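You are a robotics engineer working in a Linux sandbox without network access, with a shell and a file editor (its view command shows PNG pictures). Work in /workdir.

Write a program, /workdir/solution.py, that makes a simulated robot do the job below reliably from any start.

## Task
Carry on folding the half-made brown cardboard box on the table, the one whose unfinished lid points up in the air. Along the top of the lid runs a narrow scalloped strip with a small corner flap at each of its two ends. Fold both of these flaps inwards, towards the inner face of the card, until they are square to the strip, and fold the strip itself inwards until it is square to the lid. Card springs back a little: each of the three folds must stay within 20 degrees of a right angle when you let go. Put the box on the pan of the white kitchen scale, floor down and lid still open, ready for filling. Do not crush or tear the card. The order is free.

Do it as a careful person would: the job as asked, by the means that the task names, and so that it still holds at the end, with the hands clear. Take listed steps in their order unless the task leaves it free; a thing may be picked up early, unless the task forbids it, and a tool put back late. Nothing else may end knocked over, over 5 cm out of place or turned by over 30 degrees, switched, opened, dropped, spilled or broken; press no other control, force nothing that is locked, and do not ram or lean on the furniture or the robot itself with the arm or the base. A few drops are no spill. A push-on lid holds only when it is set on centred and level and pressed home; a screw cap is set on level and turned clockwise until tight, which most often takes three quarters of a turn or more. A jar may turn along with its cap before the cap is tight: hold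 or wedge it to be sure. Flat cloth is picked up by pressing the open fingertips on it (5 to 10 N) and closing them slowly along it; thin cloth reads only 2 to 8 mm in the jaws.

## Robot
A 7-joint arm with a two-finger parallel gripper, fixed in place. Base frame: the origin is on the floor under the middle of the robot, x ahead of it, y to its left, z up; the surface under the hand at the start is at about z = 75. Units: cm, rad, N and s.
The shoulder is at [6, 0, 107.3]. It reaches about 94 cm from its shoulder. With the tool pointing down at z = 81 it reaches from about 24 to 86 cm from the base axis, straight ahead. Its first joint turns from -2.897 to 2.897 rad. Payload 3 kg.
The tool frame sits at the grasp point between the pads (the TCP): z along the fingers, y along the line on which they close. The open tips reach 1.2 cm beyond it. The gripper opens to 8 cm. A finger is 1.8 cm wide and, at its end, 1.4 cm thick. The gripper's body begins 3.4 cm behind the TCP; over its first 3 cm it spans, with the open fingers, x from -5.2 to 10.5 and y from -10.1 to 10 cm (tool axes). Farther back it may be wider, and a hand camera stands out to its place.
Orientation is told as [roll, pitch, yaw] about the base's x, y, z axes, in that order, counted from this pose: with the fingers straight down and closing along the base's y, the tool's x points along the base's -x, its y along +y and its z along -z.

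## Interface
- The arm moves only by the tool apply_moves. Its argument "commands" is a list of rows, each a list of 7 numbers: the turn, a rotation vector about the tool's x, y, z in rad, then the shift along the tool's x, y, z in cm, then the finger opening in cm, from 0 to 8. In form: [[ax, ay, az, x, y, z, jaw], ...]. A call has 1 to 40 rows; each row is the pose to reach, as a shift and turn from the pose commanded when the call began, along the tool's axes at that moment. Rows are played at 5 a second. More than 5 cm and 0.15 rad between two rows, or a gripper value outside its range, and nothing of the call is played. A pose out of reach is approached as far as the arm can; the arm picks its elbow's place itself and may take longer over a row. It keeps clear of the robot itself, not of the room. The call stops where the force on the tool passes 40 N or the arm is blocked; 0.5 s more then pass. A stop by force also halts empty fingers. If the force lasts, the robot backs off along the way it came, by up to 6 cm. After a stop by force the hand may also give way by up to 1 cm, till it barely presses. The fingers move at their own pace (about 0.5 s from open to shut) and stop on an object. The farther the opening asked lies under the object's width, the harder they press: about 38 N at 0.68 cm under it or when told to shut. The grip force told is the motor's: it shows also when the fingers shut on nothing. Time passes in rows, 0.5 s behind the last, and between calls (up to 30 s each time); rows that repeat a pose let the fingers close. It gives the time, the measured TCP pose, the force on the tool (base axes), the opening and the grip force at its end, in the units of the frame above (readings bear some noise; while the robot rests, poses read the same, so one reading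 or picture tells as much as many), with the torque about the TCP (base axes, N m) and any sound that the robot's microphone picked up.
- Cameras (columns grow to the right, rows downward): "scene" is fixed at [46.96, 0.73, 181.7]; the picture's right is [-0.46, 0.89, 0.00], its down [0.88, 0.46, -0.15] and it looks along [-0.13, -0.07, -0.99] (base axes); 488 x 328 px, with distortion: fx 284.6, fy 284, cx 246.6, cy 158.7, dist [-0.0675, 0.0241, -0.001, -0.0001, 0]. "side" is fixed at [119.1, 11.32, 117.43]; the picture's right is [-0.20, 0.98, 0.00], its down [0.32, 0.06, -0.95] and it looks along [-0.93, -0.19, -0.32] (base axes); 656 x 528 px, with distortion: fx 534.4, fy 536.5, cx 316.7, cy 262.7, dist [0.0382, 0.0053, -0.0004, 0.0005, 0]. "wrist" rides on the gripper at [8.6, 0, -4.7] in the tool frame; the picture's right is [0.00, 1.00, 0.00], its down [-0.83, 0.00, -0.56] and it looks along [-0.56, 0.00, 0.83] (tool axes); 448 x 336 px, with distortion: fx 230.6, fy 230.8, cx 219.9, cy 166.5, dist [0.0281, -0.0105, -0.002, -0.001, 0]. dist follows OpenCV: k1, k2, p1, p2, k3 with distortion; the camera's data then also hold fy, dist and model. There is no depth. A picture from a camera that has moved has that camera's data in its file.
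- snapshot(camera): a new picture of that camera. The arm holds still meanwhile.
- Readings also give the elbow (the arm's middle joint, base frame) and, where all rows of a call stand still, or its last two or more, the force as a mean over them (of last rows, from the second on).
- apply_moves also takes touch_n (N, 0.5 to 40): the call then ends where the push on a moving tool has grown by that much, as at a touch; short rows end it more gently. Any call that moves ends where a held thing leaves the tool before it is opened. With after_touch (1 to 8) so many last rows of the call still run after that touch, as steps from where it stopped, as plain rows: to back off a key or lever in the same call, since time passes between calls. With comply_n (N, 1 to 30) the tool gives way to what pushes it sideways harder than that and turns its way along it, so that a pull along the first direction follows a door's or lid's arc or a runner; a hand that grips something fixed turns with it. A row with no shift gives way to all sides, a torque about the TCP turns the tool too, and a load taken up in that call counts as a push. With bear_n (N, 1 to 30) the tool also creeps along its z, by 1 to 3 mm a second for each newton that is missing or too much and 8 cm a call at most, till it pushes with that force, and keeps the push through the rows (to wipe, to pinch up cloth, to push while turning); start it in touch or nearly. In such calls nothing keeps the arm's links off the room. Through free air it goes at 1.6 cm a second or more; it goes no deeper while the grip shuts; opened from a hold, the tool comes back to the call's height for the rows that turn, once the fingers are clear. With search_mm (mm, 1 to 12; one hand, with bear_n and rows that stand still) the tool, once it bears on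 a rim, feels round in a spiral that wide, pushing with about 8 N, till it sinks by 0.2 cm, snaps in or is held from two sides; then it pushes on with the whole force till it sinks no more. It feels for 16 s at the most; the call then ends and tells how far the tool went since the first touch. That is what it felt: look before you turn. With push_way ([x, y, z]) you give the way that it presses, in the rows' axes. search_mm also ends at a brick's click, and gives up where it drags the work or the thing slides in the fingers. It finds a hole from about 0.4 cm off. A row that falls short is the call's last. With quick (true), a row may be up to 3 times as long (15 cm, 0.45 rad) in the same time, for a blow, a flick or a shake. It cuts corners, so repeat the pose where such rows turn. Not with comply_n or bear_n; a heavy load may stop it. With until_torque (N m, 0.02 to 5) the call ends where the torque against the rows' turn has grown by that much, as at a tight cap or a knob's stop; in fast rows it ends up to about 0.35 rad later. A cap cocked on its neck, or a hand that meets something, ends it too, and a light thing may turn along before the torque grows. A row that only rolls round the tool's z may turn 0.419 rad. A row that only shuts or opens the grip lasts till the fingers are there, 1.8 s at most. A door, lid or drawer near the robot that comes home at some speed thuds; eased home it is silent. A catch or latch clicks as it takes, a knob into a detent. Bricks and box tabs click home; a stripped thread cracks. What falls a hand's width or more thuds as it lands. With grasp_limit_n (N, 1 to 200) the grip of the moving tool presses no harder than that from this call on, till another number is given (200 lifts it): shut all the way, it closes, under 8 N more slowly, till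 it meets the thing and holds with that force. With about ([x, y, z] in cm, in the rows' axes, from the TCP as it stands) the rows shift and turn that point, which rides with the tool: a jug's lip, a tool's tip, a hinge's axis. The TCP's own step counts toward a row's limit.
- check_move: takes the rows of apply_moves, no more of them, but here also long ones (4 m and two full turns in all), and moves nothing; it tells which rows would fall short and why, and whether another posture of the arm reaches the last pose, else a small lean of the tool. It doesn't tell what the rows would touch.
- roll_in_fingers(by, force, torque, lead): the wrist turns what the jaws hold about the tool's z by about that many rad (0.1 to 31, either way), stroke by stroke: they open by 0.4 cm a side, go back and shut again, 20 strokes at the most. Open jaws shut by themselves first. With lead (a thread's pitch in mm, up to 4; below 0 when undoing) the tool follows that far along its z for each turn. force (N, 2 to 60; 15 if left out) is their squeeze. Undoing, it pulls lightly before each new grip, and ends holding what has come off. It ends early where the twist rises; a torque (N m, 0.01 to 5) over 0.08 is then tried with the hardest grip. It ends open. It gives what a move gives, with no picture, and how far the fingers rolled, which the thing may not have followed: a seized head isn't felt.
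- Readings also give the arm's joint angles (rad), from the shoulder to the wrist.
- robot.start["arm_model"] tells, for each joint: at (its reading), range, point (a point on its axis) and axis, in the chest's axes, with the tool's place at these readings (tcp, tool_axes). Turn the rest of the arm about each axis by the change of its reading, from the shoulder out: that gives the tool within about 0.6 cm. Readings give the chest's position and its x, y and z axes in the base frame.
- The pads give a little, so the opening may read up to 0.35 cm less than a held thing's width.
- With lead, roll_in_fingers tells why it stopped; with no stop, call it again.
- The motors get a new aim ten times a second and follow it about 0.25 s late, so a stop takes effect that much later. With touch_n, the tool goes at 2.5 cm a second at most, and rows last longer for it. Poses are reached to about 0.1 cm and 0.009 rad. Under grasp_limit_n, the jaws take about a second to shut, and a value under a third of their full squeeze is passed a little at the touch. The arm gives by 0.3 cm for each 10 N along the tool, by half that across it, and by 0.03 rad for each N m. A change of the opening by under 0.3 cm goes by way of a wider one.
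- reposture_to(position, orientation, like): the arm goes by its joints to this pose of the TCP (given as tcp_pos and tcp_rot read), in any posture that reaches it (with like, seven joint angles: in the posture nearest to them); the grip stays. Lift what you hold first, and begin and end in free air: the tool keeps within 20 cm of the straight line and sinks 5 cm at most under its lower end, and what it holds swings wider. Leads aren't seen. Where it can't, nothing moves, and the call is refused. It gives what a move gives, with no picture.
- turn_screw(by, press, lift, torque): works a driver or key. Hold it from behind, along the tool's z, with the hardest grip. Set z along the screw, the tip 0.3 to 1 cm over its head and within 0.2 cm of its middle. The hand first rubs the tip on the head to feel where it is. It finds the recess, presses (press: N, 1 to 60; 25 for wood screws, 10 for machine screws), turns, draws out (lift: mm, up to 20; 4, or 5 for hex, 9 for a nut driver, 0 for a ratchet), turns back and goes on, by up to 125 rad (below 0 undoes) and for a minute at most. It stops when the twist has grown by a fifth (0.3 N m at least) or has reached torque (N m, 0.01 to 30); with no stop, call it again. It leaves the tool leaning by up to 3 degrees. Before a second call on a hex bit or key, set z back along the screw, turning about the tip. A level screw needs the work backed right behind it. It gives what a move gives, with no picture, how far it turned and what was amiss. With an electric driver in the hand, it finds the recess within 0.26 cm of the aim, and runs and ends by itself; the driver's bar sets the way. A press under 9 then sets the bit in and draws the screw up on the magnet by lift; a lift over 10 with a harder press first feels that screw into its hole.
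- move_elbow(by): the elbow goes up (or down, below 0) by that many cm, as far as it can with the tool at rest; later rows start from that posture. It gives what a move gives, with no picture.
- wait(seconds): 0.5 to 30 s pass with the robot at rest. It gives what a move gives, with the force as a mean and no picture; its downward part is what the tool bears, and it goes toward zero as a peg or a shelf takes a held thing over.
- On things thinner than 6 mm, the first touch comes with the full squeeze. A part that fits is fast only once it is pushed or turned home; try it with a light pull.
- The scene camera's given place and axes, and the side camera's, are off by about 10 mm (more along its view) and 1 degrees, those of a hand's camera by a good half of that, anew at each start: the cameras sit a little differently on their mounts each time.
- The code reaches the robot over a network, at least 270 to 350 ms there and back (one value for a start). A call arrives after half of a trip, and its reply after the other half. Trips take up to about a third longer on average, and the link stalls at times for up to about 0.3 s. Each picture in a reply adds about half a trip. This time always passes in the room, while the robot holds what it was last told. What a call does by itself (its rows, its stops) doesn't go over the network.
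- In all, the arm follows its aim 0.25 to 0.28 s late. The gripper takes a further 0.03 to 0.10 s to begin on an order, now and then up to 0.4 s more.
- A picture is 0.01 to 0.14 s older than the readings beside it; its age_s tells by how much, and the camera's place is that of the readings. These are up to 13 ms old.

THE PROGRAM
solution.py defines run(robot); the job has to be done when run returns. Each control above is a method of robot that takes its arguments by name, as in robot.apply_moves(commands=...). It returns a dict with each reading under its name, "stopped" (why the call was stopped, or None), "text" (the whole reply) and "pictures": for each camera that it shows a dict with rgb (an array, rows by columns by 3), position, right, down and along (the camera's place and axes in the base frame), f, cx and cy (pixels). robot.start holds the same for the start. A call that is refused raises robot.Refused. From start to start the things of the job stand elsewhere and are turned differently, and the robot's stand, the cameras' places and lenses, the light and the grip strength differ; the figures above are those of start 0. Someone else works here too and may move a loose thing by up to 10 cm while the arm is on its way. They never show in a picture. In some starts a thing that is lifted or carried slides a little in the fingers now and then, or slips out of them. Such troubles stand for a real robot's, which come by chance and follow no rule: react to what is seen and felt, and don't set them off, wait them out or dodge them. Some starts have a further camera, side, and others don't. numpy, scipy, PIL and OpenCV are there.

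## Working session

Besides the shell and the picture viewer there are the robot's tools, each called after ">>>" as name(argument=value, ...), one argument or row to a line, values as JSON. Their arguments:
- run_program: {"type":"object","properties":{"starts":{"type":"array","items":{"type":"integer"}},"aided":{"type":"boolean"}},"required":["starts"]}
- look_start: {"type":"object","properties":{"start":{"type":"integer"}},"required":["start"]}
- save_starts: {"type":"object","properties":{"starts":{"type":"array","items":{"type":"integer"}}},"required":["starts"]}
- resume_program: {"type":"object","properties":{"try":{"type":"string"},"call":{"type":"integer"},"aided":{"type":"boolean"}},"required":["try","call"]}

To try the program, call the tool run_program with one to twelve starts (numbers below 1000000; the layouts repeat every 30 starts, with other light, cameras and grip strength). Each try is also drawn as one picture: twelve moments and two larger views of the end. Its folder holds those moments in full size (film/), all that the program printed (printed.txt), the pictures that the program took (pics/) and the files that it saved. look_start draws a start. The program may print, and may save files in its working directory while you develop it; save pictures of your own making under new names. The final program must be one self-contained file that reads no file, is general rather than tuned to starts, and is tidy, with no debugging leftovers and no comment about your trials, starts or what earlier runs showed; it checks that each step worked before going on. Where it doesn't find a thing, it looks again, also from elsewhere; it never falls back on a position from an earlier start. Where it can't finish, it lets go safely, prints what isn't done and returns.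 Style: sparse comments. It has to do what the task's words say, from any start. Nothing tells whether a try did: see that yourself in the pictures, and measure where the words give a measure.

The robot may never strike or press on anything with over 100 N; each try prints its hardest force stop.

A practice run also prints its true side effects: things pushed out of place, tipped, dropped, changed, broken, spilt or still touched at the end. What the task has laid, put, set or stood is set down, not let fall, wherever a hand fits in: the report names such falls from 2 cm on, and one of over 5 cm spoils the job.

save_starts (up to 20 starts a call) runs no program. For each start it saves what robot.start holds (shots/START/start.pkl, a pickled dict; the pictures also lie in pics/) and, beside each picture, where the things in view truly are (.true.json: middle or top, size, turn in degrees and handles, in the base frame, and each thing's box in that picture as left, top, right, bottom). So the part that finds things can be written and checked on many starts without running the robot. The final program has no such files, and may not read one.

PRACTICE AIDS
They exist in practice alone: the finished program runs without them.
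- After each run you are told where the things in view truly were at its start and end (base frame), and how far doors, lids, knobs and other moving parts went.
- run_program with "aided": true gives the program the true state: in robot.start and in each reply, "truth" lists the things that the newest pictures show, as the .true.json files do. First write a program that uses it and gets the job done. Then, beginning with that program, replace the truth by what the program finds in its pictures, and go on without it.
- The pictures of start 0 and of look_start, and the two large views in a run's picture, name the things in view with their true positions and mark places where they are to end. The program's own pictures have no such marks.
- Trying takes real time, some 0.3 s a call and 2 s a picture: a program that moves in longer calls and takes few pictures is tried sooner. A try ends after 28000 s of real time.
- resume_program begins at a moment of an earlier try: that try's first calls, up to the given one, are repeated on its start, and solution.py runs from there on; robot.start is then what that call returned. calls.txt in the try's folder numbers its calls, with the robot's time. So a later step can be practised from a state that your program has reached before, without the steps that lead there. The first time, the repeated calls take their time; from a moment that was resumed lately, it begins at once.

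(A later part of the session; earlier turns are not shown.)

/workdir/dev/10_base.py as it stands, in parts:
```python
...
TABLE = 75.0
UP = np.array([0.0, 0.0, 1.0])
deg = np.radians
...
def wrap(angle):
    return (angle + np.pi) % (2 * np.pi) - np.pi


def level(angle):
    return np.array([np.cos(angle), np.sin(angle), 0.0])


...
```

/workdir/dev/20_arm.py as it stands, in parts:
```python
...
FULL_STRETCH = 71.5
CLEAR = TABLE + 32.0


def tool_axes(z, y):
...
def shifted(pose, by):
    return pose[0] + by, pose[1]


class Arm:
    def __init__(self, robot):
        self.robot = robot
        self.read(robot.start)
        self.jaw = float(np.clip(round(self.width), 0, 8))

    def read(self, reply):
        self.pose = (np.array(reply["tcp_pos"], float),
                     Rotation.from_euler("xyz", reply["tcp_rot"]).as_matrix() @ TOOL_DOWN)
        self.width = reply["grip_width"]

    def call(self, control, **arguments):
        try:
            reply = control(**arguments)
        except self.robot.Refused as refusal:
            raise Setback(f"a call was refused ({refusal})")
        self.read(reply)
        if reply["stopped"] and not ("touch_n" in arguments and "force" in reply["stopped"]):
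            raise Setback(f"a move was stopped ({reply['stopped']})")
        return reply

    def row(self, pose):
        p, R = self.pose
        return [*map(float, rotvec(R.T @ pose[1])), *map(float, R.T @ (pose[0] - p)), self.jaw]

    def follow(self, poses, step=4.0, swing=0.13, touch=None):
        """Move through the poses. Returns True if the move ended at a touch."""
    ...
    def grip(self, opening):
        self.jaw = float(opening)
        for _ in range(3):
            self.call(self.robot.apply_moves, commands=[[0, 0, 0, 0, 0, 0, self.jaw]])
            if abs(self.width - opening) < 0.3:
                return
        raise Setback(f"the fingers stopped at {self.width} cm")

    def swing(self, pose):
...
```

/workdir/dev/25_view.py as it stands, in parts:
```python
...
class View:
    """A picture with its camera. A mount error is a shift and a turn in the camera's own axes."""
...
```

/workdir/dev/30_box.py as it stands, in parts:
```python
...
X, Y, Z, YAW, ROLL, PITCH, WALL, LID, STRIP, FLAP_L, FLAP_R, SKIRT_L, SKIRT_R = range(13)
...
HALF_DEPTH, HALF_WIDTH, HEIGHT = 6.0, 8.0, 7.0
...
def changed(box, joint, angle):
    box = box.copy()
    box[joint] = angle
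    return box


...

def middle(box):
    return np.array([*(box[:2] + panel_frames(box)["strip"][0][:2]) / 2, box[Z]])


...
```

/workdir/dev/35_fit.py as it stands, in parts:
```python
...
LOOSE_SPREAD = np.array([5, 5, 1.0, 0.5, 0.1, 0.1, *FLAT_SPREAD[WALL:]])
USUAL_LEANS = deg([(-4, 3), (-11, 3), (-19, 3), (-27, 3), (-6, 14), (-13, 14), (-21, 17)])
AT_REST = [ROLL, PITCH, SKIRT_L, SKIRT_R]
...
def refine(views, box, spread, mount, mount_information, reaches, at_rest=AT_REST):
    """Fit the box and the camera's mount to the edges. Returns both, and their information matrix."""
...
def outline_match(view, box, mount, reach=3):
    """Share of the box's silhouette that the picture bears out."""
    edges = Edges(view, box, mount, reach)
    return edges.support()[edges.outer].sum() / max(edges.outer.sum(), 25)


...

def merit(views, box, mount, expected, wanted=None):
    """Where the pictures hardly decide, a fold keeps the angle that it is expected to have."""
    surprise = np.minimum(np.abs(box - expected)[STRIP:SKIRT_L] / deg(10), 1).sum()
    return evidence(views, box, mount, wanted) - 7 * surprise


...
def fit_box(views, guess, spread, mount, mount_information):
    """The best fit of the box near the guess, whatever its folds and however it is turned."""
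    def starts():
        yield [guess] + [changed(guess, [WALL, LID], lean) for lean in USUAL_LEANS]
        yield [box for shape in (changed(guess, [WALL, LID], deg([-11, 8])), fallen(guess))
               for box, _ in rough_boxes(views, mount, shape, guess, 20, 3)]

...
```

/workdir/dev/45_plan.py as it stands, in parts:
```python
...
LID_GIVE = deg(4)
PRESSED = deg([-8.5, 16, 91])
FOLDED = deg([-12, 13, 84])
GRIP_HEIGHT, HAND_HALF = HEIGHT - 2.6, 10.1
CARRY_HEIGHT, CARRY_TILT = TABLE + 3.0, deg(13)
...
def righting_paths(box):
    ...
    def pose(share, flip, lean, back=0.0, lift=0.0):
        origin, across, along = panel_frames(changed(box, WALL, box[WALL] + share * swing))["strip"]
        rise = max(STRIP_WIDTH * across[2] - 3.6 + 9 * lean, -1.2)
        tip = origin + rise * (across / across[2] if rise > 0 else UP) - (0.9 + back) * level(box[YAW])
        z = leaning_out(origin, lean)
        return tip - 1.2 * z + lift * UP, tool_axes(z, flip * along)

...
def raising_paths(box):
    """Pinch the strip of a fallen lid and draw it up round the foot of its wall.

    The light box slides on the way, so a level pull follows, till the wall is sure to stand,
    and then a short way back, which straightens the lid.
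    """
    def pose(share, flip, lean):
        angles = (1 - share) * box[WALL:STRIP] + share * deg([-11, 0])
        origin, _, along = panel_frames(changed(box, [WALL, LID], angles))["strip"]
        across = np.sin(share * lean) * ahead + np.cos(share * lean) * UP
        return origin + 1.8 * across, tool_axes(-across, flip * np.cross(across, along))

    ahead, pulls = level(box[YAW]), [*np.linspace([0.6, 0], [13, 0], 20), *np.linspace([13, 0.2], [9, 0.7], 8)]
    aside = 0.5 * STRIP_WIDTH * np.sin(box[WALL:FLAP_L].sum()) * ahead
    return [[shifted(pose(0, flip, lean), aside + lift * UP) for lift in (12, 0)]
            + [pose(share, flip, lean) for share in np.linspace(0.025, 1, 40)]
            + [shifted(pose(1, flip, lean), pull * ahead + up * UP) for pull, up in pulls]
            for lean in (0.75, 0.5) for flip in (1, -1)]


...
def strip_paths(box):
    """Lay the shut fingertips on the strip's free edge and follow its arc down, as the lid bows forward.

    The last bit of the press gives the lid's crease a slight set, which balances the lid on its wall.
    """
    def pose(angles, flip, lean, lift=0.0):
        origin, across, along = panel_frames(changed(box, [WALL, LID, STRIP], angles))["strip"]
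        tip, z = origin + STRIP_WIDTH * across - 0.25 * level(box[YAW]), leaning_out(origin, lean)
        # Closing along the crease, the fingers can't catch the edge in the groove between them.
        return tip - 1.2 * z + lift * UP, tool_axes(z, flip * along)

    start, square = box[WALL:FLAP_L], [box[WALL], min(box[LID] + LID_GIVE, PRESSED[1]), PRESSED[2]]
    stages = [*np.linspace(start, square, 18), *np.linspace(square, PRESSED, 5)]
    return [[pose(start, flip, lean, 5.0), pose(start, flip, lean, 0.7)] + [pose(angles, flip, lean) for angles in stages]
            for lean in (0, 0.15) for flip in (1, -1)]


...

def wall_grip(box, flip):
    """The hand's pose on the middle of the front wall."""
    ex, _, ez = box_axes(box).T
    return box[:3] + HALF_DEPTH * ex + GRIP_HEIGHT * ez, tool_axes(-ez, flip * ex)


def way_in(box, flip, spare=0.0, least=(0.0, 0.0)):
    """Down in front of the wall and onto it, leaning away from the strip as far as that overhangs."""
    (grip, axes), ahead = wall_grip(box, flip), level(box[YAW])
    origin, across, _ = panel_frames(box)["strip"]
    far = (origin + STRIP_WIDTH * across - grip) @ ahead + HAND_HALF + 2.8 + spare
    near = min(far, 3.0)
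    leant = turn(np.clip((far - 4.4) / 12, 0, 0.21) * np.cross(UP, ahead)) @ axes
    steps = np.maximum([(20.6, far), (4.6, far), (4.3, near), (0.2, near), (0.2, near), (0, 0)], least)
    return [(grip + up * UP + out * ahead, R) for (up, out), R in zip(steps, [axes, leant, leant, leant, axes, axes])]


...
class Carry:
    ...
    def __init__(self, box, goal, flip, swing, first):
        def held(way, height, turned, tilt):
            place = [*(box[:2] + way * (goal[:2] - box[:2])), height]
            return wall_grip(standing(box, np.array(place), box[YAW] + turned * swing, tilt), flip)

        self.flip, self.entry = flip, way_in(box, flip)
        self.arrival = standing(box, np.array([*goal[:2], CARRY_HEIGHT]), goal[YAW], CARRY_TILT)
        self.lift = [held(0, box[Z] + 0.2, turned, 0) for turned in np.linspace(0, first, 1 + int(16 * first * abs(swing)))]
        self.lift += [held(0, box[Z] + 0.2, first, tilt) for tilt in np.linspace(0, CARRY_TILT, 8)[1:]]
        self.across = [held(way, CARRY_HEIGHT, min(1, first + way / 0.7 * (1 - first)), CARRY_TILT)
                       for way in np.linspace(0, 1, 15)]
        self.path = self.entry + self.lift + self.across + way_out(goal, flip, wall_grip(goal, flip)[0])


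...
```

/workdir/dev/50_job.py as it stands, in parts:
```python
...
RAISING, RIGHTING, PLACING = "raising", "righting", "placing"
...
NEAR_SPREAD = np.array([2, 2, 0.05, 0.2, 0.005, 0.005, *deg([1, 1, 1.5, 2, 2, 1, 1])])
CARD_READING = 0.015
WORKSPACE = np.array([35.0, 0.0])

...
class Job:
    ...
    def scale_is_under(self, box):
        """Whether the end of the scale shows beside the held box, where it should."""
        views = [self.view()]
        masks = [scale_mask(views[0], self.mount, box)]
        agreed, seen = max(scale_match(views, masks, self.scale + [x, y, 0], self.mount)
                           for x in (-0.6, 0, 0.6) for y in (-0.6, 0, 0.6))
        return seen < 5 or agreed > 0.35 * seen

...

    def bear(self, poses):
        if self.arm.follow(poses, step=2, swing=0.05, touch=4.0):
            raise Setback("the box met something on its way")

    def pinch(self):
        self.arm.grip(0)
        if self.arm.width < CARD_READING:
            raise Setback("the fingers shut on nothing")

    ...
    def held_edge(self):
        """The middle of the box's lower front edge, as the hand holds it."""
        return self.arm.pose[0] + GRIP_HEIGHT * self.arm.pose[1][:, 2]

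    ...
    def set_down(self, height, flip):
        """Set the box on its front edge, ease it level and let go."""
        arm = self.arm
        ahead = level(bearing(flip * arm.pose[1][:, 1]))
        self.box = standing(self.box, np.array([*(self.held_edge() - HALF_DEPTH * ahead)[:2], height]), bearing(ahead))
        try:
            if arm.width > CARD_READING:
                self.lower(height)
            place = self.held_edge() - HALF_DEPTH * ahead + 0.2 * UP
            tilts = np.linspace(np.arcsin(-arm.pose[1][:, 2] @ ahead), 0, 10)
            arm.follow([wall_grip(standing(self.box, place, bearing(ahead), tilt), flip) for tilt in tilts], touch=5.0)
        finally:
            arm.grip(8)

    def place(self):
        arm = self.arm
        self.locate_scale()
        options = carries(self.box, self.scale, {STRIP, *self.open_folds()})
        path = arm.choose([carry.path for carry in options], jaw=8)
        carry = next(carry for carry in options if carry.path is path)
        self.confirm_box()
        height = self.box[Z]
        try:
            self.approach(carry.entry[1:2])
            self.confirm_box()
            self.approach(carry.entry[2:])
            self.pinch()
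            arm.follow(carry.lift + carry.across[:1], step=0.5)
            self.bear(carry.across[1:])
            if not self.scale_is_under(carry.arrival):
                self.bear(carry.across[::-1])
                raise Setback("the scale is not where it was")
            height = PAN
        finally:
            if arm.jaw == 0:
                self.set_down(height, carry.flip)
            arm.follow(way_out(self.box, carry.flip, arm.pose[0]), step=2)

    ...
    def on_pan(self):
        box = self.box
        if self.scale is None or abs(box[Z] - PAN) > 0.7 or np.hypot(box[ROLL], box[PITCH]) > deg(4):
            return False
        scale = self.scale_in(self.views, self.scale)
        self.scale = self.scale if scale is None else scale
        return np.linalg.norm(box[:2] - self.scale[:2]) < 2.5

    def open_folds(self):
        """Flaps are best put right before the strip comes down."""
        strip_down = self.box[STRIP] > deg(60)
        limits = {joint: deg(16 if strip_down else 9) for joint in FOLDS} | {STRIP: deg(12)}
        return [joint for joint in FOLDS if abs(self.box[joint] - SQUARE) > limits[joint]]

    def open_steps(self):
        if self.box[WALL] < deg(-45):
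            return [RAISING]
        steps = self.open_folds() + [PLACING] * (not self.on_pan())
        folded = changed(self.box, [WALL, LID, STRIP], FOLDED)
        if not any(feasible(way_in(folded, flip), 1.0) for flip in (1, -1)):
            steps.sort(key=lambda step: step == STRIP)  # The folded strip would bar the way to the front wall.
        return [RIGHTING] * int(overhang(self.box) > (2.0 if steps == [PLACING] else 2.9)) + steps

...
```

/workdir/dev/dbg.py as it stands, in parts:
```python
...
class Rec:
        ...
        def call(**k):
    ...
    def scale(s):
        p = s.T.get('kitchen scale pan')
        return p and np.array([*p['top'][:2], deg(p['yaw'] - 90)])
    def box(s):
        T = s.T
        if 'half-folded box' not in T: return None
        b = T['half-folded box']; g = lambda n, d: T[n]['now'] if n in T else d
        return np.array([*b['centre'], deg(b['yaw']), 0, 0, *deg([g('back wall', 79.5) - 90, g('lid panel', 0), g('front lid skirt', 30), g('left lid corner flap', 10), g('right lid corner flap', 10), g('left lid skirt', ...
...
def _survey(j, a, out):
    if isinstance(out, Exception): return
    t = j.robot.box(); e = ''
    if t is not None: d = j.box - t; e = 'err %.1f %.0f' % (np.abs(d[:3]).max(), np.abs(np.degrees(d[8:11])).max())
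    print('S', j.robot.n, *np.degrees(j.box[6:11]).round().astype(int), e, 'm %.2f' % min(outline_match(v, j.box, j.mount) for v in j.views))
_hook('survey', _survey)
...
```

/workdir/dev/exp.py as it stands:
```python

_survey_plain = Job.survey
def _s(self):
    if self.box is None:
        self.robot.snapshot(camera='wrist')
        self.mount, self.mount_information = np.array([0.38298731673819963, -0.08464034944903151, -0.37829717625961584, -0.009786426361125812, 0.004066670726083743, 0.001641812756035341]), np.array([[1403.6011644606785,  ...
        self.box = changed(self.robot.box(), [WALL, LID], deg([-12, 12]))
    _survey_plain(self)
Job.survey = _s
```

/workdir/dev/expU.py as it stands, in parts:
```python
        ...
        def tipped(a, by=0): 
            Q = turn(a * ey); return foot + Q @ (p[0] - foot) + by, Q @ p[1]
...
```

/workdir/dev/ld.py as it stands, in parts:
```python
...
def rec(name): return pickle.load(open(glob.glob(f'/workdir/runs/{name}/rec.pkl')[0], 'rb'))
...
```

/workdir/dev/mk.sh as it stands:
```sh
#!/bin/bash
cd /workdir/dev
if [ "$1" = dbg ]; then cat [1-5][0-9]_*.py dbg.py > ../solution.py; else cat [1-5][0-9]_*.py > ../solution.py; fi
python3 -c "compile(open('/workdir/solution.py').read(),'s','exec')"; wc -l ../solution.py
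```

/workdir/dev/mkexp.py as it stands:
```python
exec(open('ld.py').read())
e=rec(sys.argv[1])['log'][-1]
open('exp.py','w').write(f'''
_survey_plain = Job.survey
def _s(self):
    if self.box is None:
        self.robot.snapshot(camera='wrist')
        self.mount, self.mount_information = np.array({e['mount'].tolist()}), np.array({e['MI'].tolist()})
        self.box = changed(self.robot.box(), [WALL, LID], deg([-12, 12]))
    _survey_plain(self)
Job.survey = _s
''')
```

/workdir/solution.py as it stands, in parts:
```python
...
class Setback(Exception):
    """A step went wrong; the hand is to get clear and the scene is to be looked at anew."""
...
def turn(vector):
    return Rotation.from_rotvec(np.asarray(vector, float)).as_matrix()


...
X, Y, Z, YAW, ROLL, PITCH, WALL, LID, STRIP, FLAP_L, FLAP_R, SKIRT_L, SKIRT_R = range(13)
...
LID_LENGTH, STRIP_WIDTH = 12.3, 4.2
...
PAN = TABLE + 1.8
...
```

>>> resume_program(
  try="073_start66",
  call=86,
  aided=true,
)

```text
start 66: the program ran to its end; ended at 214 s after 27 calls; force stops 0; side effects: half box front is still touched; picture: runs/075_start66/film.png
truly, at the start (base frame, cm): right lid corner flap middle [42.5, 60.6, 95.9], turned to 10.0 degrees (shut 90.0, open 0.0); left lid corner flap middle [49.1, 41.0, 95.9], turned to 10.0 degrees (shut 90.0, open 0.0); front lid skirt middle [45.5, 50.7, 96.0], turned to 30.0 degrees (shut 90.0, open 0.0); half-folded box middle [53.8, 53.5, 75.0], turned 19.0 degrees; kitchen scale pan top [25.0, 74.7, 76.8], turned 0.0 degrees; lid left locking tongue middle [48.5, 40.5, 92.2], turned to -0.0 degrees (shut 11.0, open 0.0); left lid skirt middle [49.3, 40.9, 87.5], turned to -0.0 degrees (shut 90.0, open 0.0); lid panel middle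 [45.8, 50.8, 88.0], turned to -0.0 degrees (shut 90.0, open 0.0); lid right locking tongue middle [41.7, 60.6, 92.2], turned to -0.0 degrees (shut 11.0, open 0.0); right lid skirt middle [42.6, 60.8, 87.5], turned to -0.0 degrees (shut 90.0, open 0.0); back left corner flap middle [52.5, 44.9, 78.8], turned to 93.0 degrees (shut 90.0, open 0.0); back wall middle [47.5, 51.4, 78.5], turned to 79.5 degrees (shut 90.0, open 0.0); left wall middle [56.4, 45.9, 78.3], turned to 90.0 degrees (shut 90.0, open 0.0); front left locking tongue middle [59.5, 47.6, 79.6], turned to 25.0 degrees (shut 25.0, open 0.0); front left corner flap middle [59.2, 47.1, 78.5], turned to 90.0 degrees (shut 90.0, open 0.0); back right locking tongue middle [47.9, 60.0, 79.4], turned to -0.0 degrees (shut 25.0, open 0.0)
truly, at the end (base frame, cm): left lid corner flap middle [38.8, 73.6, 95.2], turned to 89.3 degrees (shut 90.0, open 0.0); front lid skirt middle [36.9, 65.5, 97.3], turned to 64.1 degrees (shut 90.0, open 0.0); half-folded box middle [38.7, 65.1, 77.1], turned 165.0 degrees; kitchen scale pan top [24.3, 75.1, 76.8], turned -5.0 degrees; front wall middle [32.2, 66.8, 79.0], turned to 89.9 degrees (shut 90.0, open 0.0); kitchen scale tare button middle [28.9, 64.3, 76.9], slid to -0.0 (shut 0.0, open 0.2); front left locking tongue middle [36.3, 73.5, 80.7], turned to 25.0 degrees (shut 25.0, open 0.0); front right locking tongue middle [32.4, 59.1, 80.7], turned to 25.0 degrees (shut 25.0, open 0.0); front left corner flap middle [37.0, 73.7, 79.8], turned to 89.9 degrees (shut 90.0, open 0.0); front right corner flap middle [32.9, 58.5, 79.8], turned to 89.9 degrees (shut 90.0, open 0.0); left wall middle [40.0, 73.0, 80.3], turned to 90.0 degrees (shut 90.0, open 0.0);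 right wall middle [35.8, 57.6, 80.3], turned to 90.0 degrees (shut 90.0, open 0.0); kitchen scale middle [24.1, 73.3, 75.9], turned -5.0 degrees; back wall middle [43.4, 63.8, 81.9], turned to 90.8 degrees (shut 90.0, open 0.0); back left corner flap middle [43.0, 71.9, 81.1], turned to 93.0 degrees (shut 90.0, open 0.0); back left locking tongue middle [43.0, 72.2, 82.2], turned to 0.0 degrees (shut 25.0, open 0.0)
truly, parts that move: right lid corner flap turns from 90 (shut) to 0 (open) degrees: 10 at the start, 10 to 89.8 on the way, 89.7 at the end; left lid corner flap turns from 90 (shut) to 0 (open) degrees: 10 at the start, 10 to 89.6 on the way, 89.3 at the end; front lid skirt turns from 90 (shut) to 0 (open) degrees: 30 at the start, 30 to 74.7 on the way, 64.1 at the end; lid left locking tongue turns from 11 (shut) to 0 (open) degrees: -0 at the start, -0 to -0 on the way, -0 at the end; left lid skirt turns from 90 (shut) to 0 (open) degrees: -0 at the start, -0 to -0 on the way, -0 at the end; lid panel turns from 90 (shut) to 0 (open) degrees: -0 at the start, -0 to -0 on the way, -0 at the end; lid right locking tongue turns from 11 (shut) to 0 (open) degrees: -0 at the start, -0 to -0 on the way, -0 at the end; right lid skirt turns from 90 (shut) to 0 (open) degrees: -0 at the start, -0 to -0 on the way, -0 at the end
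at 4 0.056692710037089096
before 0.04
after 0.01
1.0 4 True [33.45 66.57 82.75] [-0.8, 0.0, -0.5] 0.01 [75.6, 78.3] [25.0, 74.7, 76.8]
1.0 7 True [33.35 66.61 82.78] [0.0, 0.8, -0.4] 0.01 [75.6, 78.3] [24.9, 74.7, 76.8]
1.5 7 True [33.22 66.66 82.76] [-0.4, 0.9, 0.1] 0.01 [75.6, 78.3] [24.9, 74.7, 76.8]
1.5 7 True [33.04 66.6  82.72] [0.4, 0.5, -1.2] 0.01 [75.6, 78.3] [24.9, 74.8, 76.8]
2.0 7 True [32.89 66.71 82.73] [0.1, -0.1, 0.0] 0.01 [75.6, 78.3] [24.8, 74.8, 76.8]
2.5 7 True [32.16 66.85 82.81] [0.1, 0.6, -1.4] 0.01 [75.6, 78.4] [24.6, 74.9, 76.8]
3 7 True [31.87 66.86 82.78] [0.6, 0.0, -1.8] 0.01 [75.6, 78.4] [24.5, 75.0, 76.8]
4 7 True [31.4  67.17 82.75] [1.4, 0.4, -1.0] 0.01 [75.6, 78.6] [24.3, 75.1, 76.8]
```

```bash
cd /workdir/dev && cat > t26.py <<'E'
exec(open('ld.py').read())
import time
log=rec('070_start54')['log']
W=[e for e in log if e['n']>93 and e['tag'].startswith('view<look_round') or e['n']>93 and 'look_round' in e['tag']]
sh=lambda b:'%s yaw %.0f tilt %s ang %s' % (b[:3].round(1), np.degrees(wrap(b[3])), np.degrees(b[4:6]).round(0), np.degrees(b[6:11]).round(0))
truth=np.array([40.4,51,76.5,deg(-46),*(deg(14.5)*np.cross(UP,level(deg(-46))))[:2],*deg([1.3,21.6,75.3,90,89,0,0])])
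for i in range(0,min(len(W),18),3):
    es=W[i:i+3]; vs=[View(e['pic'],e['width']) for e in es]; e=es[0]
    t=time.time(); b,m,_=fit_box(vs,e['est'],LOOSE_SPREAD,e['mount'],e['MI'])
    print(e['n'],'guess',sh(e['est']),'\n   fit',sh(b),[round(outline_match(v,b,m),2) for v in vs],round(time.time()-t,1))
    if e['n']>119:
        b,m,_=refine(vs,truth,LOOSE_SPREAD,e['mount'],e['MI'],[7,5,3,3]); print('   true',sh(b),[round(outline_match(v,b,m),2) for v in vs])
E
python3 t26.py
```

```text
95 guess [39.6 51.9 74.9] yaw -45 tilt [0. 0.] ang [-11.  12.  83.  90.  89.] 
   fit [41.1 50.2 74.8] yaw -45 tilt [2. 2.] ang [-4. 13. 20. 88. 88.] [np.float64(0.32), np.float64(0.62), np.float64(0.52)] 25.2
101 guess [39.6 51.9 74.9] yaw -45 tilt [0. 0.] ang [-11.  12.  83.  90.  89.] 
   fit [40.7 50.8 75. ] yaw -45 tilt [5. 5.] ang [ 2. -2. 32. 88. 88.] [np.float64(0.44), np.float64(0.64), np.float64(0.46)] 16.2
107 guess [39.6 51.9 74.9] yaw -45 tilt [0. 0.] ang [-11.  12.  83.  90.  89.] 
   fit [40.8 50.8 74.9] yaw -45 tilt [5. 5.] ang [ 3. -3. 30. 88. 89.] [np.float64(0.49), np.float64(0.65), np.float64(0.33)] 17.2
121 guess [40.3 51.2 76.4] yaw -45 tilt [10. 10.] ang [-12.  13.  84.  89.  87.] 
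   fit [40.8 50.7 74.8] yaw 135 tilt [0. 2.] ang [ 11. -16.  79.  11.  88.] [np.float64(0.28), np.float64(0.47), np.float64(0.38)] 16.9
   true [40.4 51.  76.5] yaw -46 tilt [9. 9.] ang [ 2. 21. 75. 92. 88.] [np.float64(0.93), np.float64(0.9), np.float64(0.94)]
127 guess [40.3 51.2 76.4] yaw -45 tilt [10. 10.] ang [-12.  13.  84.  89.  87.] 
   fit [40.4 51.1 75.7] yaw -46 tilt [10.  9.] ang [ 3. -1. 92. 91.  5.] [np.float64(0.6), np.float64(0.51), np.float64(0.57)] 14.7
   true [40.4 51.1 76.4] yaw -46 tilt [10. 10.] ang [ 1. 21. 76. 90. 88.] [np.float64(0.95), np.float64(0.87), np.float64(0.93)]
133 guess [40.3 51.2 76.4] yaw -45 tilt [10. 10.] ang [-12.  13.  84.  89.  87.] 
   fit [40.4 51.1 75.5] yaw -46 tilt [9. 8.] ang [ 5. -3. 88. 92.  3.] [np.float64(0.55), np.float64(0.49), np.float64(0.56)] 16.6
   true [40.4 51.  76.4] yaw -46 tilt [10. 10.] ang [ 1. 21. 76. 89. 90.] [np.float64(0.93), np.float64(0.86), np.float64(0.96)]
```

```bash
cd /workdir/dev && python3 - <<'E'
import re
def sub(f,a,b):
    s=open(f).read(); assert s.count(a)==1,(f,a,s.count(a)); open(f,'w').write(s.replace(a,b))
sub('35_fit.py','(-13, 14), (-21, 17)])','(-13, 14), (-21, 17), (0, 20)])')
sub('35_fit.py','''def merit(views''','''def perched(box, way):
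    """The box tipped towards that side of it, with the other side up on the scale."""
    tilt = deg(12) * np.cross(UP, level(box[YAW] + way))
    return changed(box, [Z, ROLL, PITCH], [TABLE + 1.4, *tilt[:2]])


def merit(views''')
sub('35_fit.py','''        yield [box for shape in (changed(guess''','''        if spread is LOOSE_SPREAD:
            yield [perched(changed(guess, [WALL, LID], lean), way)
                   for way in deg(np.arange(0, 360, 45)) for lean in deg([(-6, 8), (0, 20)])]
        yield [box for shape in (changed(guess''')
E
python3 t26.py; grep -l "fit_box" t*.py
```

```text
95 guess [39.6 51.9 74.9] yaw -45 tilt [0. 0.] ang [-11.  12.  83.  90.  89.] 
   fit [40.3 51.1 76.4] yaw -45 tilt [10. 10.] ang [-5.  8. 70. 89. 89.] [np.float64(0.91), np.float64(0.89), np.float64(0.93)] 26.3
101 guess [39.6 51.9 74.9] yaw -45 tilt [0. 0.] ang [-11.  12.  83.  90.  89.] 
   fit [40.3 51.2 76.4] yaw -45 tilt [10. 10.] ang [-5.  8. 70. 89. 87.] [np.float64(0.88), np.float64(0.93), np.float64(0.92)] 25.8
107 guess [39.6 51.9 74.9] yaw -45 tilt [0. 0.] ang [-11.  12.  83.  90.  89.] 
   fit [40.3 51.2 76.4] yaw -45 tilt [10. 10.] ang [-5.  8. 70. 89. 87.] [np.float64(0.91), np.float64(0.92), np.float64(0.89)] 21.4
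121 guess [40.3 51.2 76.4] yaw -45 tilt [10. 10.] ang [-12.  13.  84.  89.  87.] 
   fit [40.4 51.  76.5] yaw -46 tilt [ 9. 10.] ang [ 2. 21. 76. 91. 87.] [np.float64(0.95), np.float64(0.92), np.float64(0.95)] 5.2
   true [40.4 51.  76.5] yaw -46 tilt [9. 9.] ang [ 2. 21. 75. 92. 88.] [np.float64(0.93), np.float64(0.9), np.float64(0.94)]
127 guess [40.3 51.2 76.4] yaw -45 tilt [10. 10.] ang [-12.  13.  84.  89.  87.] 
   fit [40.4 51.1 76.4] yaw -46 tilt [10. 10.] ang [ 1. 21. 76. 89. 87.] [np.float64(0.96), np.float64(0.87), np.float64(0.94)] 4.6
   true [40.4 51.1 76.4] yaw -46 tilt [10. 10.] ang [ 1. 21. 76. 90. 88.] [np.float64(0.95), np.float64(0.87), np.float64(0.93)]
133 guess [40.3 51.2 76.4] yaw -45 tilt [10. 10.] ang [-12.  13.  84.  89.  87.] 
   fit [40.3 51.1 76.4] yaw -46 tilt [10. 10.] ang [ 1. 21. 76. 89. 87.] [np.float64(0.93), np.float64(0.88), np.float64(0.96)] 5.5
   true [40.4 51.  76.4] yaw -46 tilt [10. 10.] ang [ 1. 21. 76. 89. 90.] [np.float64(0.93), np.float64(0.86), np.float64(0.96)]
t17.py
t21.py
t26.py
t8.py
```

```bash
cd /workdir/dev && python3 - <<'E'
def sub(f,a,b):
    s=open(f).read(); assert s.count(a)==1,(f,a,s.count(a)); open(f,'w').write(s.replace(a,b))
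P,J,A,B='45_plan.py','50_job.py','20_arm.py','30_box.py'
sub(P,'GRIP_HEIGHT, HAND_HALF = HEIGHT - 2.6, 10.1','HAND_HALF = 10.1')
sub(P,'''def wall_grip(box, flip):''','''def grip_height(box):
    """Low on the wall, to keep hold of a box that slides; but the wrist needs room above a raised strip."""
    return HEIGHT - (2.6 if box[STRIP] > deg(60) else 1.0)


def wall_grip(box, flip):''')
sub(P,'GRIP_HEIGHT * ez','grip_height(box) * ez')
sub(P,'''    leant = turn(np.clip((far - 4.4) / 12, 0, 0.21) * np.cross(UP, ahead)) @ axes''',
'''    lean = np.clip((far - 4.4) / 12, 0, 0.21) + min(axes[:, 2] @ ahead, 0)
    leant = turn(max(lean, 0) * np.cross(UP, ahead)) @ axes''')
sub(P,'''        self.lift = [held(0, box[Z] + 0.2, turned, 0) for turned in np.linspace(0, first, 1 + int(16 * first * abs(swing)))]
        self.lift += [held(0, box[Z] + 0.2, first, tilt) for tilt in np.linspace(0, CARRY_TILT, 8)[1:]]''',
'''        free = 0.2 + (PAN if tipped(box) else box[Z])
        self.lift = [held(0, free, turned, 0) for turned in np.linspace(0, first, 1 + int(16 * first * abs(swing)))]
        self.lift += [held(0, free, first, tilt) for tilt in np.linspace(0, CARRY_TILT, 8)[1:]]''')
sub(B,'''def middle(box):''','''def tipped(box):
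    return np.hypot(box[ROLL], box[PITCH]) > deg(4)


def middle(box):''')
sub(P,'''    The light box slides on the way, so a level pull follows, till the wall is sure to stand,
    and then a short way back, which straightens the lid.
''','''    The light box slides on the way, so a level pull follows, till the wall is sure to stand.
''')
sub(P,'''    ahead, pulls = level(box[YAW]), [*np.linspace([0.6, 0], [13, 0], 20), *np.linspace([13, 0.2], [9, 0.7], 8)]''','''    ahead = level(box[YAW])''')
sub(P,'''pull * ahead + up * UP) for pull, up in pulls]''','''pull * ahead) for pull in np.linspace(0.6, 13, 20)]''')
sub(A,'''        self.jaw = float(np.clip(round(self.width), 0, 8))
''','''        self.jaw = float(np.clip(round(self.width), 0, 8))
        self.holding = False
''')
sub(A,'''        self.read(reply)
        if reply["stopped"] and''','''        self.read(reply)
        self.holding &= "left the tool" not in (reply["stopped"] or "")
        if reply["stopped"] and''')
sub(A,'''        self.jaw = float(opening)
        for _ in range(3):
            self.call(self.robot.apply_moves, commands=[[0, 0, 0, 0, 0, 0, self.jaw]])
            if abs(self.width - opening) < 0.3:
                return
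''','''        self.jaw = float(opening)
        for _ in range(3):
            self.call(self.robot.apply_moves, commands=[[0, 0, 0, 0, 0, 0, self.jaw]])
            if abs(self.width - opening) < 0.3:
                self.holding = opening == 0 and self.width > CARD_READING
                return
''')
sub(A,'''CLEAR = TABLE + 32.0
''','''CLEAR = TABLE + 32.0
CARD_READING = 0.015
''')
sub(J,'CARD_READING = 0.015\n','')
sub(J,'''    def bear(self, poses):
        if self.arm.follow(poses, step=2, swing=0.05, touch=4.0):
            raise Setback("the box met something on its way")

''','')
sub(J,'if self.arm.width < CARD_READING:','if not self.arm.holding:')
sub(J,'GRIP_HEIGHT * self.arm.pose','grip_height(self.box) * self.arm.pose')
sub(J,'if arm.width > CARD_READING:','if arm.holding:')
sub(J,'''    def place(self):''','''    def carry_over(self, carry):
        """Lift the box and bring it over the scale; where that fails, take it back to where it stood."""
        arm = self.arm
        width = arm.width
        arm.follow(carry.lift + carry.across[:1], step=0.5, swing=0.065)
        if arm.width < width - 0.025:
            raise Setback("the box slid in the fingers")
        touched = arm.follow(carry.across[1:], step=2, swing=0.05, touch=2.0)
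        if touched or not self.scale_is_under(carry.arrival):
            reached = np.argmin([np.linalg.norm(arm.row(pose)[:6]) for pose in carry.across])
            arm.follow([shifted(pose, 0.5 * UP) for pose in carry.across[:reached][::-1]], step=2, swing=0.05, touch=4.0)
            raise Setback("the box met something on its way" if touched else "the scale is not where it was")

    def place(self):''')
sub(J,'''            arm.follow(carry.lift + carry.across[:1], step=0.5)
            self.bear(carry.across[1:])
            if not self.scale_is_under(carry.arrival):
                self.bear(carry.across[::-1])
                raise Setback("the scale is not where it was")
''','''            self.carry_over(carry)
''')
sub(J,''' or np.hypot(box[ROLL], box[PITCH]) > deg(4):''',''' or tipped(box):''')
sub(J,'''            return [RAISING]
        steps = self.open_folds() + [PLACING] * (not self.on_pan())
''','''            return [RAISING]
        if tipped(self.box):
            return [PLACING] + self.open_folds()
        steps = self.open_folds() + [PLACING] * (not self.on_pan())
''')
E
grep -n "GRIP_HEIGHT\|\.bear\b" [1-5]*.py dbg.py; python3 mkexp.py 070_start54 && ./mk.sh dbg && cat exp.py >> ../solution.py
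```

```text
1246 ../solution.py
```

>>> resume_program(
  try="070_start54",
  call=120,
  aided=true,
)

```text
start 54: the program ran to its end; ended at 404 s after 39 calls; force stops 0; side effects: none; picture: runs/076_start54/film.png
truly, at the start (base frame, cm): right lid corner flap middle [43.8, 24.3, 95.9], turned to 10.0 degrees (shut 90.0, open 0.0); left lid corner flap middle [35.4, 5.3, 95.9], turned to 10.0 degrees (shut 90.0, open 0.0); front lid skirt middle [39.3, 14.9, 96.0], turned to 30.0 degrees (shut 90.0, open 0.0); half-folded box middle [47.3, 11.4, 75.0], turned -24.0 degrees; kitchen scale pan top [37.7, 62.4, 76.8], turned -45.0 degrees; lid left locking tongue middle [34.6, 5.4, 92.2], turned to -0.0 degrees (shut 11.0, open 0.0); left lid skirt middle [35.4, 5.1, 87.5], turned to -0.0 degrees (shut 90.0, open 0.0)
truly, at the end (base frame, cm): right lid corner flap middle [42.1, 69.4, 93.8], turned to 89.3 degrees (shut 90.0, open 0.0); left lid corner flap middle [30.1, 58.1, 93.8], turned to 89.6 degrees (shut 90.0, open 0.0); front lid skirt middle [36.1, 63.7, 96.0], turned to 81.8 degrees (shut 90.0, open 0.0); half-folded box middle [37.7, 62.1, 76.8], turned -46.0 degrees; kitchen scale pan top [37.7, 62.4, 76.8], turned -45.0 degrees; lid right locking tongue middle [42.1, 72.8, 94.1], turned to 0.0 degrees (shut 11.0, open 0.0); lid panel middle [34.0, 66.0, 89.9], turned to 11.5 degrees (shut 90.0, open 0.0); left lid skirt middle [26.3, 58.8, 89.4], turned to 0.2 degrees (shut 90.0, open 0.0); right lid skirt middle [41.6, 73.3, 89.4], turned to 0.2 degrees (shut 90.0, open 0.0); front left locking tongue middle [34.7, 54.4, 81.4], turned to 25.0 degrees (shut 25.0, open 0.0); front right locking tongue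 middle [45.5, 64.7, 81.4], turned to 25.0 degrees (shut 25.0, open 0.0); back left locking tongue middle [29.5, 59.1, 81.2], turned to -0.0 degrees (shut 25.0, open 0.0); back right locking tongue middle [41.1, 70.1, 81.2], turned to 0.0 degrees (shut 25.0, open 0.0); back wall middle [33.4, 66.5, 80.3], turned to 87.3 degrees (shut 90.0, open 0.0); front wall middle [41.8, 57.7, 80.3], turned to 90.0 degrees (shut 90.0, open 0.0); back left corner flap middle [29.7, 59.3, 80.3], turned to 93.0 degrees (shut 90.0, open 0.0)
truly, parts that move: right lid corner flap turns from 90 (shut) to 0 (open) degrees: 10 at the start, 10 to 89.4 on the way, 89.3 at the end; left lid corner flap turns from 90 (shut) to 0 (open) degrees: 10 at the start, 10 to 89.8 on the way, 89.6 at the end; front lid skirt turns from 90 (shut) to 0 (open) degrees: 30 at the start, 30 to 82.5 on the way, 81.8 at the end; lid left locking tongue turns from 11 (shut) to 0 (open) degrees: -0 at the start, -0 to -0 on the way, 0 at the end; left lid skirt turns from 90 (shut) to 0 (open) degrees: -0 at the start, -0 to 0.2 on the way, 0.2 at the end; front wall turns from 90 (shut) to 0 (open) degrees: 89.9 at the start, 89.9 to 90 on the way, 90 at the end; front left locking tongue turns from 25 (shut) to 0 (open) degrees: 25 at the start, 25 to 25 on the way, 25 at the end; front right locking tongue turns from 25 (shut) to 0 (open) degrees: 25 at the start, 25 to 25 on the way, 25 at the end
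S 7 -7 11 82 89 89 err 0.1 1 m 0.81
  scale 14 0.3
  hover 25 True (13, [77.8, 80.6]) 0.08 32.8
  down 29 81.59 flip -1 None
S 37 -2 10 82 88 88 err 0.1 1 m 0.79
Done: the three folds are square and the box stands on the scale.
```

```bash
cd /workdir/dev && sed -i "s/    print('S', j.robot.n, \*np.degrees(j.box\[6:11\]).round().astype(int), e,/    print('S', j.robot.n, *np.degrees(j.box[6:11]).round().astype(int), e, 'TIPPED' * int(tipped(j.box)),/" dbg.py && grep -c TIPPED dbg.py && ./mk.sh dbg; cd ../runs/076_start54; python3 -c "
import pickle,numpy as np
np.set_printoptions(precision=2,suppress=True,linewidth=200)
l=pickle.load(open('rec.pkl','rb'))['log']
for e in l[:6]: print(e['n'],e['est'])"
```

```text
1
1246 ../solution.py
1 None
3 [38.8  61.5  76.8  -0.79  0.    0.   -0.21  0.21  1.44  1.57  1.56  0.    0.  ]
5 [38.8  61.5  76.8  -0.79  0.    0.   -0.21  0.21  1.44  1.57  1.56  0.    0.  ]
7 [38.8  61.5  76.8  -0.79  0.    0.   -0.21  0.21  1.44  1.57  1.56  0.    0.  ]
8 [38.83 61.58 76.88 -0.79 -0.   -0.   -0.12  0.19  1.44  1.55  1.55 -0.    0.01]
10 [38.83 61.58 76.88 -0.79 -0.   -0.   -0.12  0.19  1.44  1.55  1.55 -0.    0.01]
```

>>> run_program(
  starts=[54,66],
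)

```text
start 54: the program ran to its end; ended at 255 s after 102 calls; force stops 0; side effects: none; picture: runs/077_start54/film.png
truly, at the start (base frame, cm): right lid corner flap middle [43.8, 24.3, 95.9], turned to 10.0 degrees (shut 90.0, open 0.0); left lid corner flap middle [35.4, 5.3, 95.9], turned to 10.0 degrees (shut 90.0, open 0.0); front lid skirt middle [39.3, 14.9, 96.0], turned to 30.0 degrees (shut 90.0, open 0.0); half-folded box middle [47.3, 11.4, 75.0], turned -24.0 degrees; kitchen scale pan top [37.7, 62.4, 76.8], turned -45.0 degrees; lid left locking tongue middle [34.6, 5.4, 92.2], turned to -0.0 degrees (shut 11.0, open 0.0); left lid skirt middle [35.4, 5.1, 87.5], turned to -0.0 degrees (shut 90.0, open 0.0)
truly, at the end (base frame, cm): right lid corner flap middle [41.8, 69.7, 93.9], turned to 88.9 degrees (shut 90.0, open 0.0); left lid corner flap middle [30.0, 58.2, 93.9], turned to 89.6 degrees (shut 90.0, open 0.0); front lid skirt middle [35.8, 64.0, 96.1], turned to 78.8 degrees (shut 90.0, open 0.0); half-folded box middle [37.6, 62.3, 76.8], turned -46.0 degrees; kitchen scale pan top [37.7, 62.4, 76.8], turned -45.0 degrees; lid left locking tongue middle [26.5, 58.3, 94.2], turned to 0.0 degrees (shut 11.0, open 0.0); lid right locking tongue middle [41.7, 73.2, 94.2], turned to 0.0 degrees (shut 11.0, open 0.0); lid panel middle [33.7, 66.2, 89.9], turned to 11.8 degrees (shut 90.0, open 0.0); left lid skirt middle [26.1, 58.9, 89.4], turned to 0.1 degrees (shut 90.0, open 0.0); right lid skirt middle [41.2, 73.6, 89.4], turned to 0.1 degrees (shut 90.0, open 0.0); back left locking tongue middle [29.4, 59.2, 81.2], turned to 0.0 degrees (shut 25.0, open 0.0); back right locking tongue middle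 [40.8, 70.4, 81.2], turned to -0.0 degrees (shut 25.0, open 0.0); front left locking tongue middle [34.7, 54.5, 81.4], turned to 25.0 degrees (shut 25.0, open 0.0); front right locking tongue middle [45.3, 65.0, 81.4], turned to 25.0 degrees (shut 25.0, open 0.0); back wall middle [33.2, 66.7, 80.3], turned to 86.6 degrees (shut 90.0, open 0.0); front wall middle [41.8, 58.0, 80.3], turned to 90.0 degrees (shut 90.0, open 0.0)
truly, parts that move: right lid corner flap turns from 90 (shut) to 0 (open) degrees: 10 at the start, 10 to 90.2 on the way, 88.9 at the end; left lid corner flap turns from 90 (shut) to 0 (open) degrees: 10 at the start, 10 to 90.6 on the way, 89.6 at the end; front lid skirt turns from 90 (shut) to 0 (open) degrees: 30 at the start, 27.7 to 90.9 on the way, 78.8 at the end; lid left locking tongue turns from 11 (shut) to 0 (open) degrees: -0 at the start, -0 to -0 on the way, 0 at the end; left lid skirt turns from 90 (shut) to 0 (open) degrees: -0 at the start, -0 to 0.1 on the way, 0.1 at the end; lid panel turns from 90 (shut) to 0 (open) degrees: -0 at the start, -0 to 21.6 on the way, 11.8 at the end; lid right locking tongue turns from 11 (shut) to 0 (open) degrees: -0 at the start, -0 to -0 on the way, 0 at the end; front left locking tongue turns from 25 (shut) to 0 (open) degrees: 25 at the start, 25 to 25 on the way, 25 at the end
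S 7 -10 -1 28 9 10   m 0.85
S 22 -4 1 29 10 10   m 0.77
S 40 -6 1 30 10 89   m 0.82
S 58 -5 1 29 90 89   m 0.85
S 72 -11 12 83 89 89   m 0.84
  scale 78 None
  hover 90 True {} 0.07 38.7
  down 94 81.7 flip -1 None
S 102 -3 11 79 89 88   m 0.81
Done: the three folds are square and the box stands on the scale.

start 66: the program ran to its end; ended at 586 s after 236 calls; force stops 0; side effects: none; picture: runs/077_start66/film.png
truly, at the start (base frame, cm): right lid corner flap middle [42.5, 60.6, 95.9], turned to 10.0 degrees (shut 90.0, open 0.0); left lid corner flap middle [49.1, 41.0, 95.9], turned to 10.0 degrees (shut 90.0, open 0.0); front lid skirt middle [45.5, 50.7, 96.0], turned to 30.0 degrees (shut 90.0, open 0.0); half-folded box middle [53.8, 53.5, 75.0], turned 19.0 degrees; kitchen scale pan top [25.0, 74.7, 76.8], turned 0.0 degrees; lid left locking tongue middle [48.5, 40.5, 92.2], turned to -0.0 degrees (shut 11.0, open 0.0); left lid skirt middle [49.3, 40.9, 87.5], turned to -0.0 degrees (shut 90.0, open 0.0); lid panel middle [45.8, 50.8, 88.0], turned to -0.0 degrees (shut 90.0, open 0.0); lid right locking tongue middle [41.7, 60.6, 92.2], turned to -0.0 degrees (shut 11.0, open 0.0); right lid skirt middle [42.6, 60.8, 87.5], turned to -0.0 degrees (shut 90.0, open 0.0); back left corner flap middle [52.5, 44.9, 78.8], turned to 93.0 degrees (shut 90.0, open 0.0); back wall middle [47.5, 51.4, 78.5], turned to 79.5 degrees (shut 90.0, open 0.0); left wall middle [56.4, 45.9, 78.3], turned to 90.0 degrees (shut 90.0, open 0.0); front left locking tongue middle [59.5, 47.6, 79.6], turned to 25.0 degrees (shut 25.0, open 0.0); front left corner flap middle [59.2, 47.1, 78.5], turned to 90.0 degrees (shut 90.0, open 0.0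); back right locking tongue middle [47.9, 60.0, 79.4], turned to -0.0 degrees (shut 25.0, open 0.0)
truly, at the end (base frame, cm): right lid corner flap middle [26.0, 66.3, 93.5], turned to 90.4 degrees (shut 90.0, open 0.0); left lid corner flap middle [26.3, 82.7, 93.5], turned to 89.3 degrees (shut 90.0, open 0.0); front lid skirt middle [26.2, 74.5, 95.7], turned to 73.3 degrees (shut 90.0, open 0.0); half-folded box middle [24.8, 74.5, 76.8], turned 179.0 degrees; kitchen scale pan top [25.0, 74.7, 76.8], turned 0.0 degrees; lid right locking tongue middle [28.7, 63.9, 93.9], turned to 0.0 degrees (shut 11.0, open 0.0); right lid skirt middle [30.0, 63.9, 89.3], turned to 0.2 degrees (shut 90.0, open 0.0); lid panel middle [30.0, 74.5, 89.7], turned to 22.0 degrees (shut 90.0, open 0.0); lid left locking tongue middle [29.0, 85.1, 93.9], turned to 0.0 degrees (shut 11.0, open 0.0); front right locking tongue middle [21.2, 67.1, 81.4], turned to 25.0 degrees (shut 25.0, open 0.0); front right corner flap middle [21.6, 66.8, 80.3], turned to 90.0 degrees (shut 90.0, open 0.0); left lid skirt middle [30.3, 85.0, 89.3], turned to 0.2 degrees (shut 90.0, open 0.0); back right locking tongue middle [28.2, 66.5, 81.2], turned to 0.0 degrees (shut 25.0, open 0.0); right wall middle [24.7, 66.5, 80.1], turned to 90.0 degrees (shut 90.0, open 0.0); back right corner flap middle [28.4, 66.8, 80.5], turned to 93.0 degrees (shut 90.0, open 0.0); front wall middle [18.8, 74.6, 80.3], turned to 90.0 degrees (shut 90.0, open 0.0)
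truly, parts that move: right lid corner flap turns from 90 (shut) to 0 (open) degrees: 10 at the start, 10 to 90.4 on the way, 90.4 at the end; left lid corner flap turns from 90 (shut) to 0 (open) degrees: 10 at the start, 10 to 90.5 on the way, 89.3 at the end; front lid skirt turns from 90 (shut) to 0 (open) degrees: 30 at the start, 27.9 to 82 on the way, 73.3 at the end; lid left locking tongue turns from 11 (shut) to 0 (open) degrees: -0 at the start, -0 to -0 on the way, 0 at the end; left lid skirt turns from 90 (shut) to 0 (open) degrees: -0 at the start, -0 to 0.2 on the way, 0.2 at the end; lid panel turns from 90 (shut) to 0 (open) degrees: -0 at the start, -0 to 31.4 on the way, 22 at the end; lid right locking tongue turns from 11 (shut) to 0 (open) degrees: -0 at the start, -0 to -0 on the way, 0 at the end; right lid skirt turns from 90 (shut) to 0 (open) degrees: -0 at the start, -0 to 0.2 on the way, 0.2 at the end
S 6 -9 -2 29 10 10   m 0.83
S 21 -6 5 30 10 12   m 0.86
S 27 -5 5 28 10 13   m 0.85
S 45 -4 2 28 89 12   m 0.86
  scale 51 None
  hover 62 True {} 0.07 40.4
  down 66 83.0 flip -1 None
S 74 -12 2 49 89 11   m 0.81
S 89 -16 8 52 90 10   m 0.83
S 104 -21 18 52 90 11   m 0.82
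S 119 -17 23 52 89 10   m 0.81
S 137 -9 17 50 88 89   m 0.78
S 151 -15 26 76 88 89   m 0.80
S 165 -14 28 76 87 89   m 0.82
S 179 -15 28 75 87 88   m 0.80
S 193 -12 30 75 86 87   m 0.80
S 207 -15 28 76 86 87   m 0.79
  scale 213 None
  hover 224 True {} 0.03 41.8
  down 228 81.37 flip -1 None
S 236 -7 22 73 87 85   m 0.84
Not done: folding the strip square.
```

```bash
cd /workdir/dev && sed -n 60,72p ../runs/077_start66/calls.txt && python3 - <<'E'
def sub(f,a,b):
    s=open(f).read(); assert s.count(a)==1,(f,a,s.count(a)); open(f,'w').write(s.replace(a,b))
P,J='45_plan.py','50_job.py'
sub(P,'''        rise = max(STRIP_WIDTH * across[2] - 3.6 + 9 * lean, -1.2)
''','''        # The hand's body has to clear an upright strip; a sloping one would turn the push downwards.
        rise = np.clip(STRIP_WIDTH * across[2] - 3.6 + 9 * lean, -1.2, -0.5 if box[STRIP] > deg(40) else 2.0)
''')
sub(P,'''    start, square = box[WALL:FLAP_L], [box[WALL], min(box[LID] + LID_GIVE, PRESSED[1]), PRESSED[2]]
    stages = [*np.linspace(start, square, 18), *np.linspace(square, PRESSED, 5)]
''','''    start, square = box[WALL:FLAP_L], [box[WALL], box[LID] + LID_GIVE, PRESSED[2]]
    end = PRESSED + max(square[1] - PRESSED[1], 0) * np.array([-0.64, 1, 0])
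    stages = [*np.linspace(start, square, 18), *np.linspace(square, end, 5)]
''')
E
python3 mkexp.py 077_start66 && ./mk.sh dbg && cat exp.py >> ../solution.py
```

```text
60 146.9 s apply_moves
61 163.1 s apply_moves
62 163.5 s snapshot
63 164.7 s apply_moves
64 167.7 s apply_moves
65 170.5 s apply_moves
66 171.9 s apply_moves
67 176.2 s apply_moves
68 177.3 s apply_moves
69 179.3 s reposture_to
70 179.6 s snapshot
71 183.4 s reposture_to
72 183.7 s snapshot
1248 ../solution.py
```

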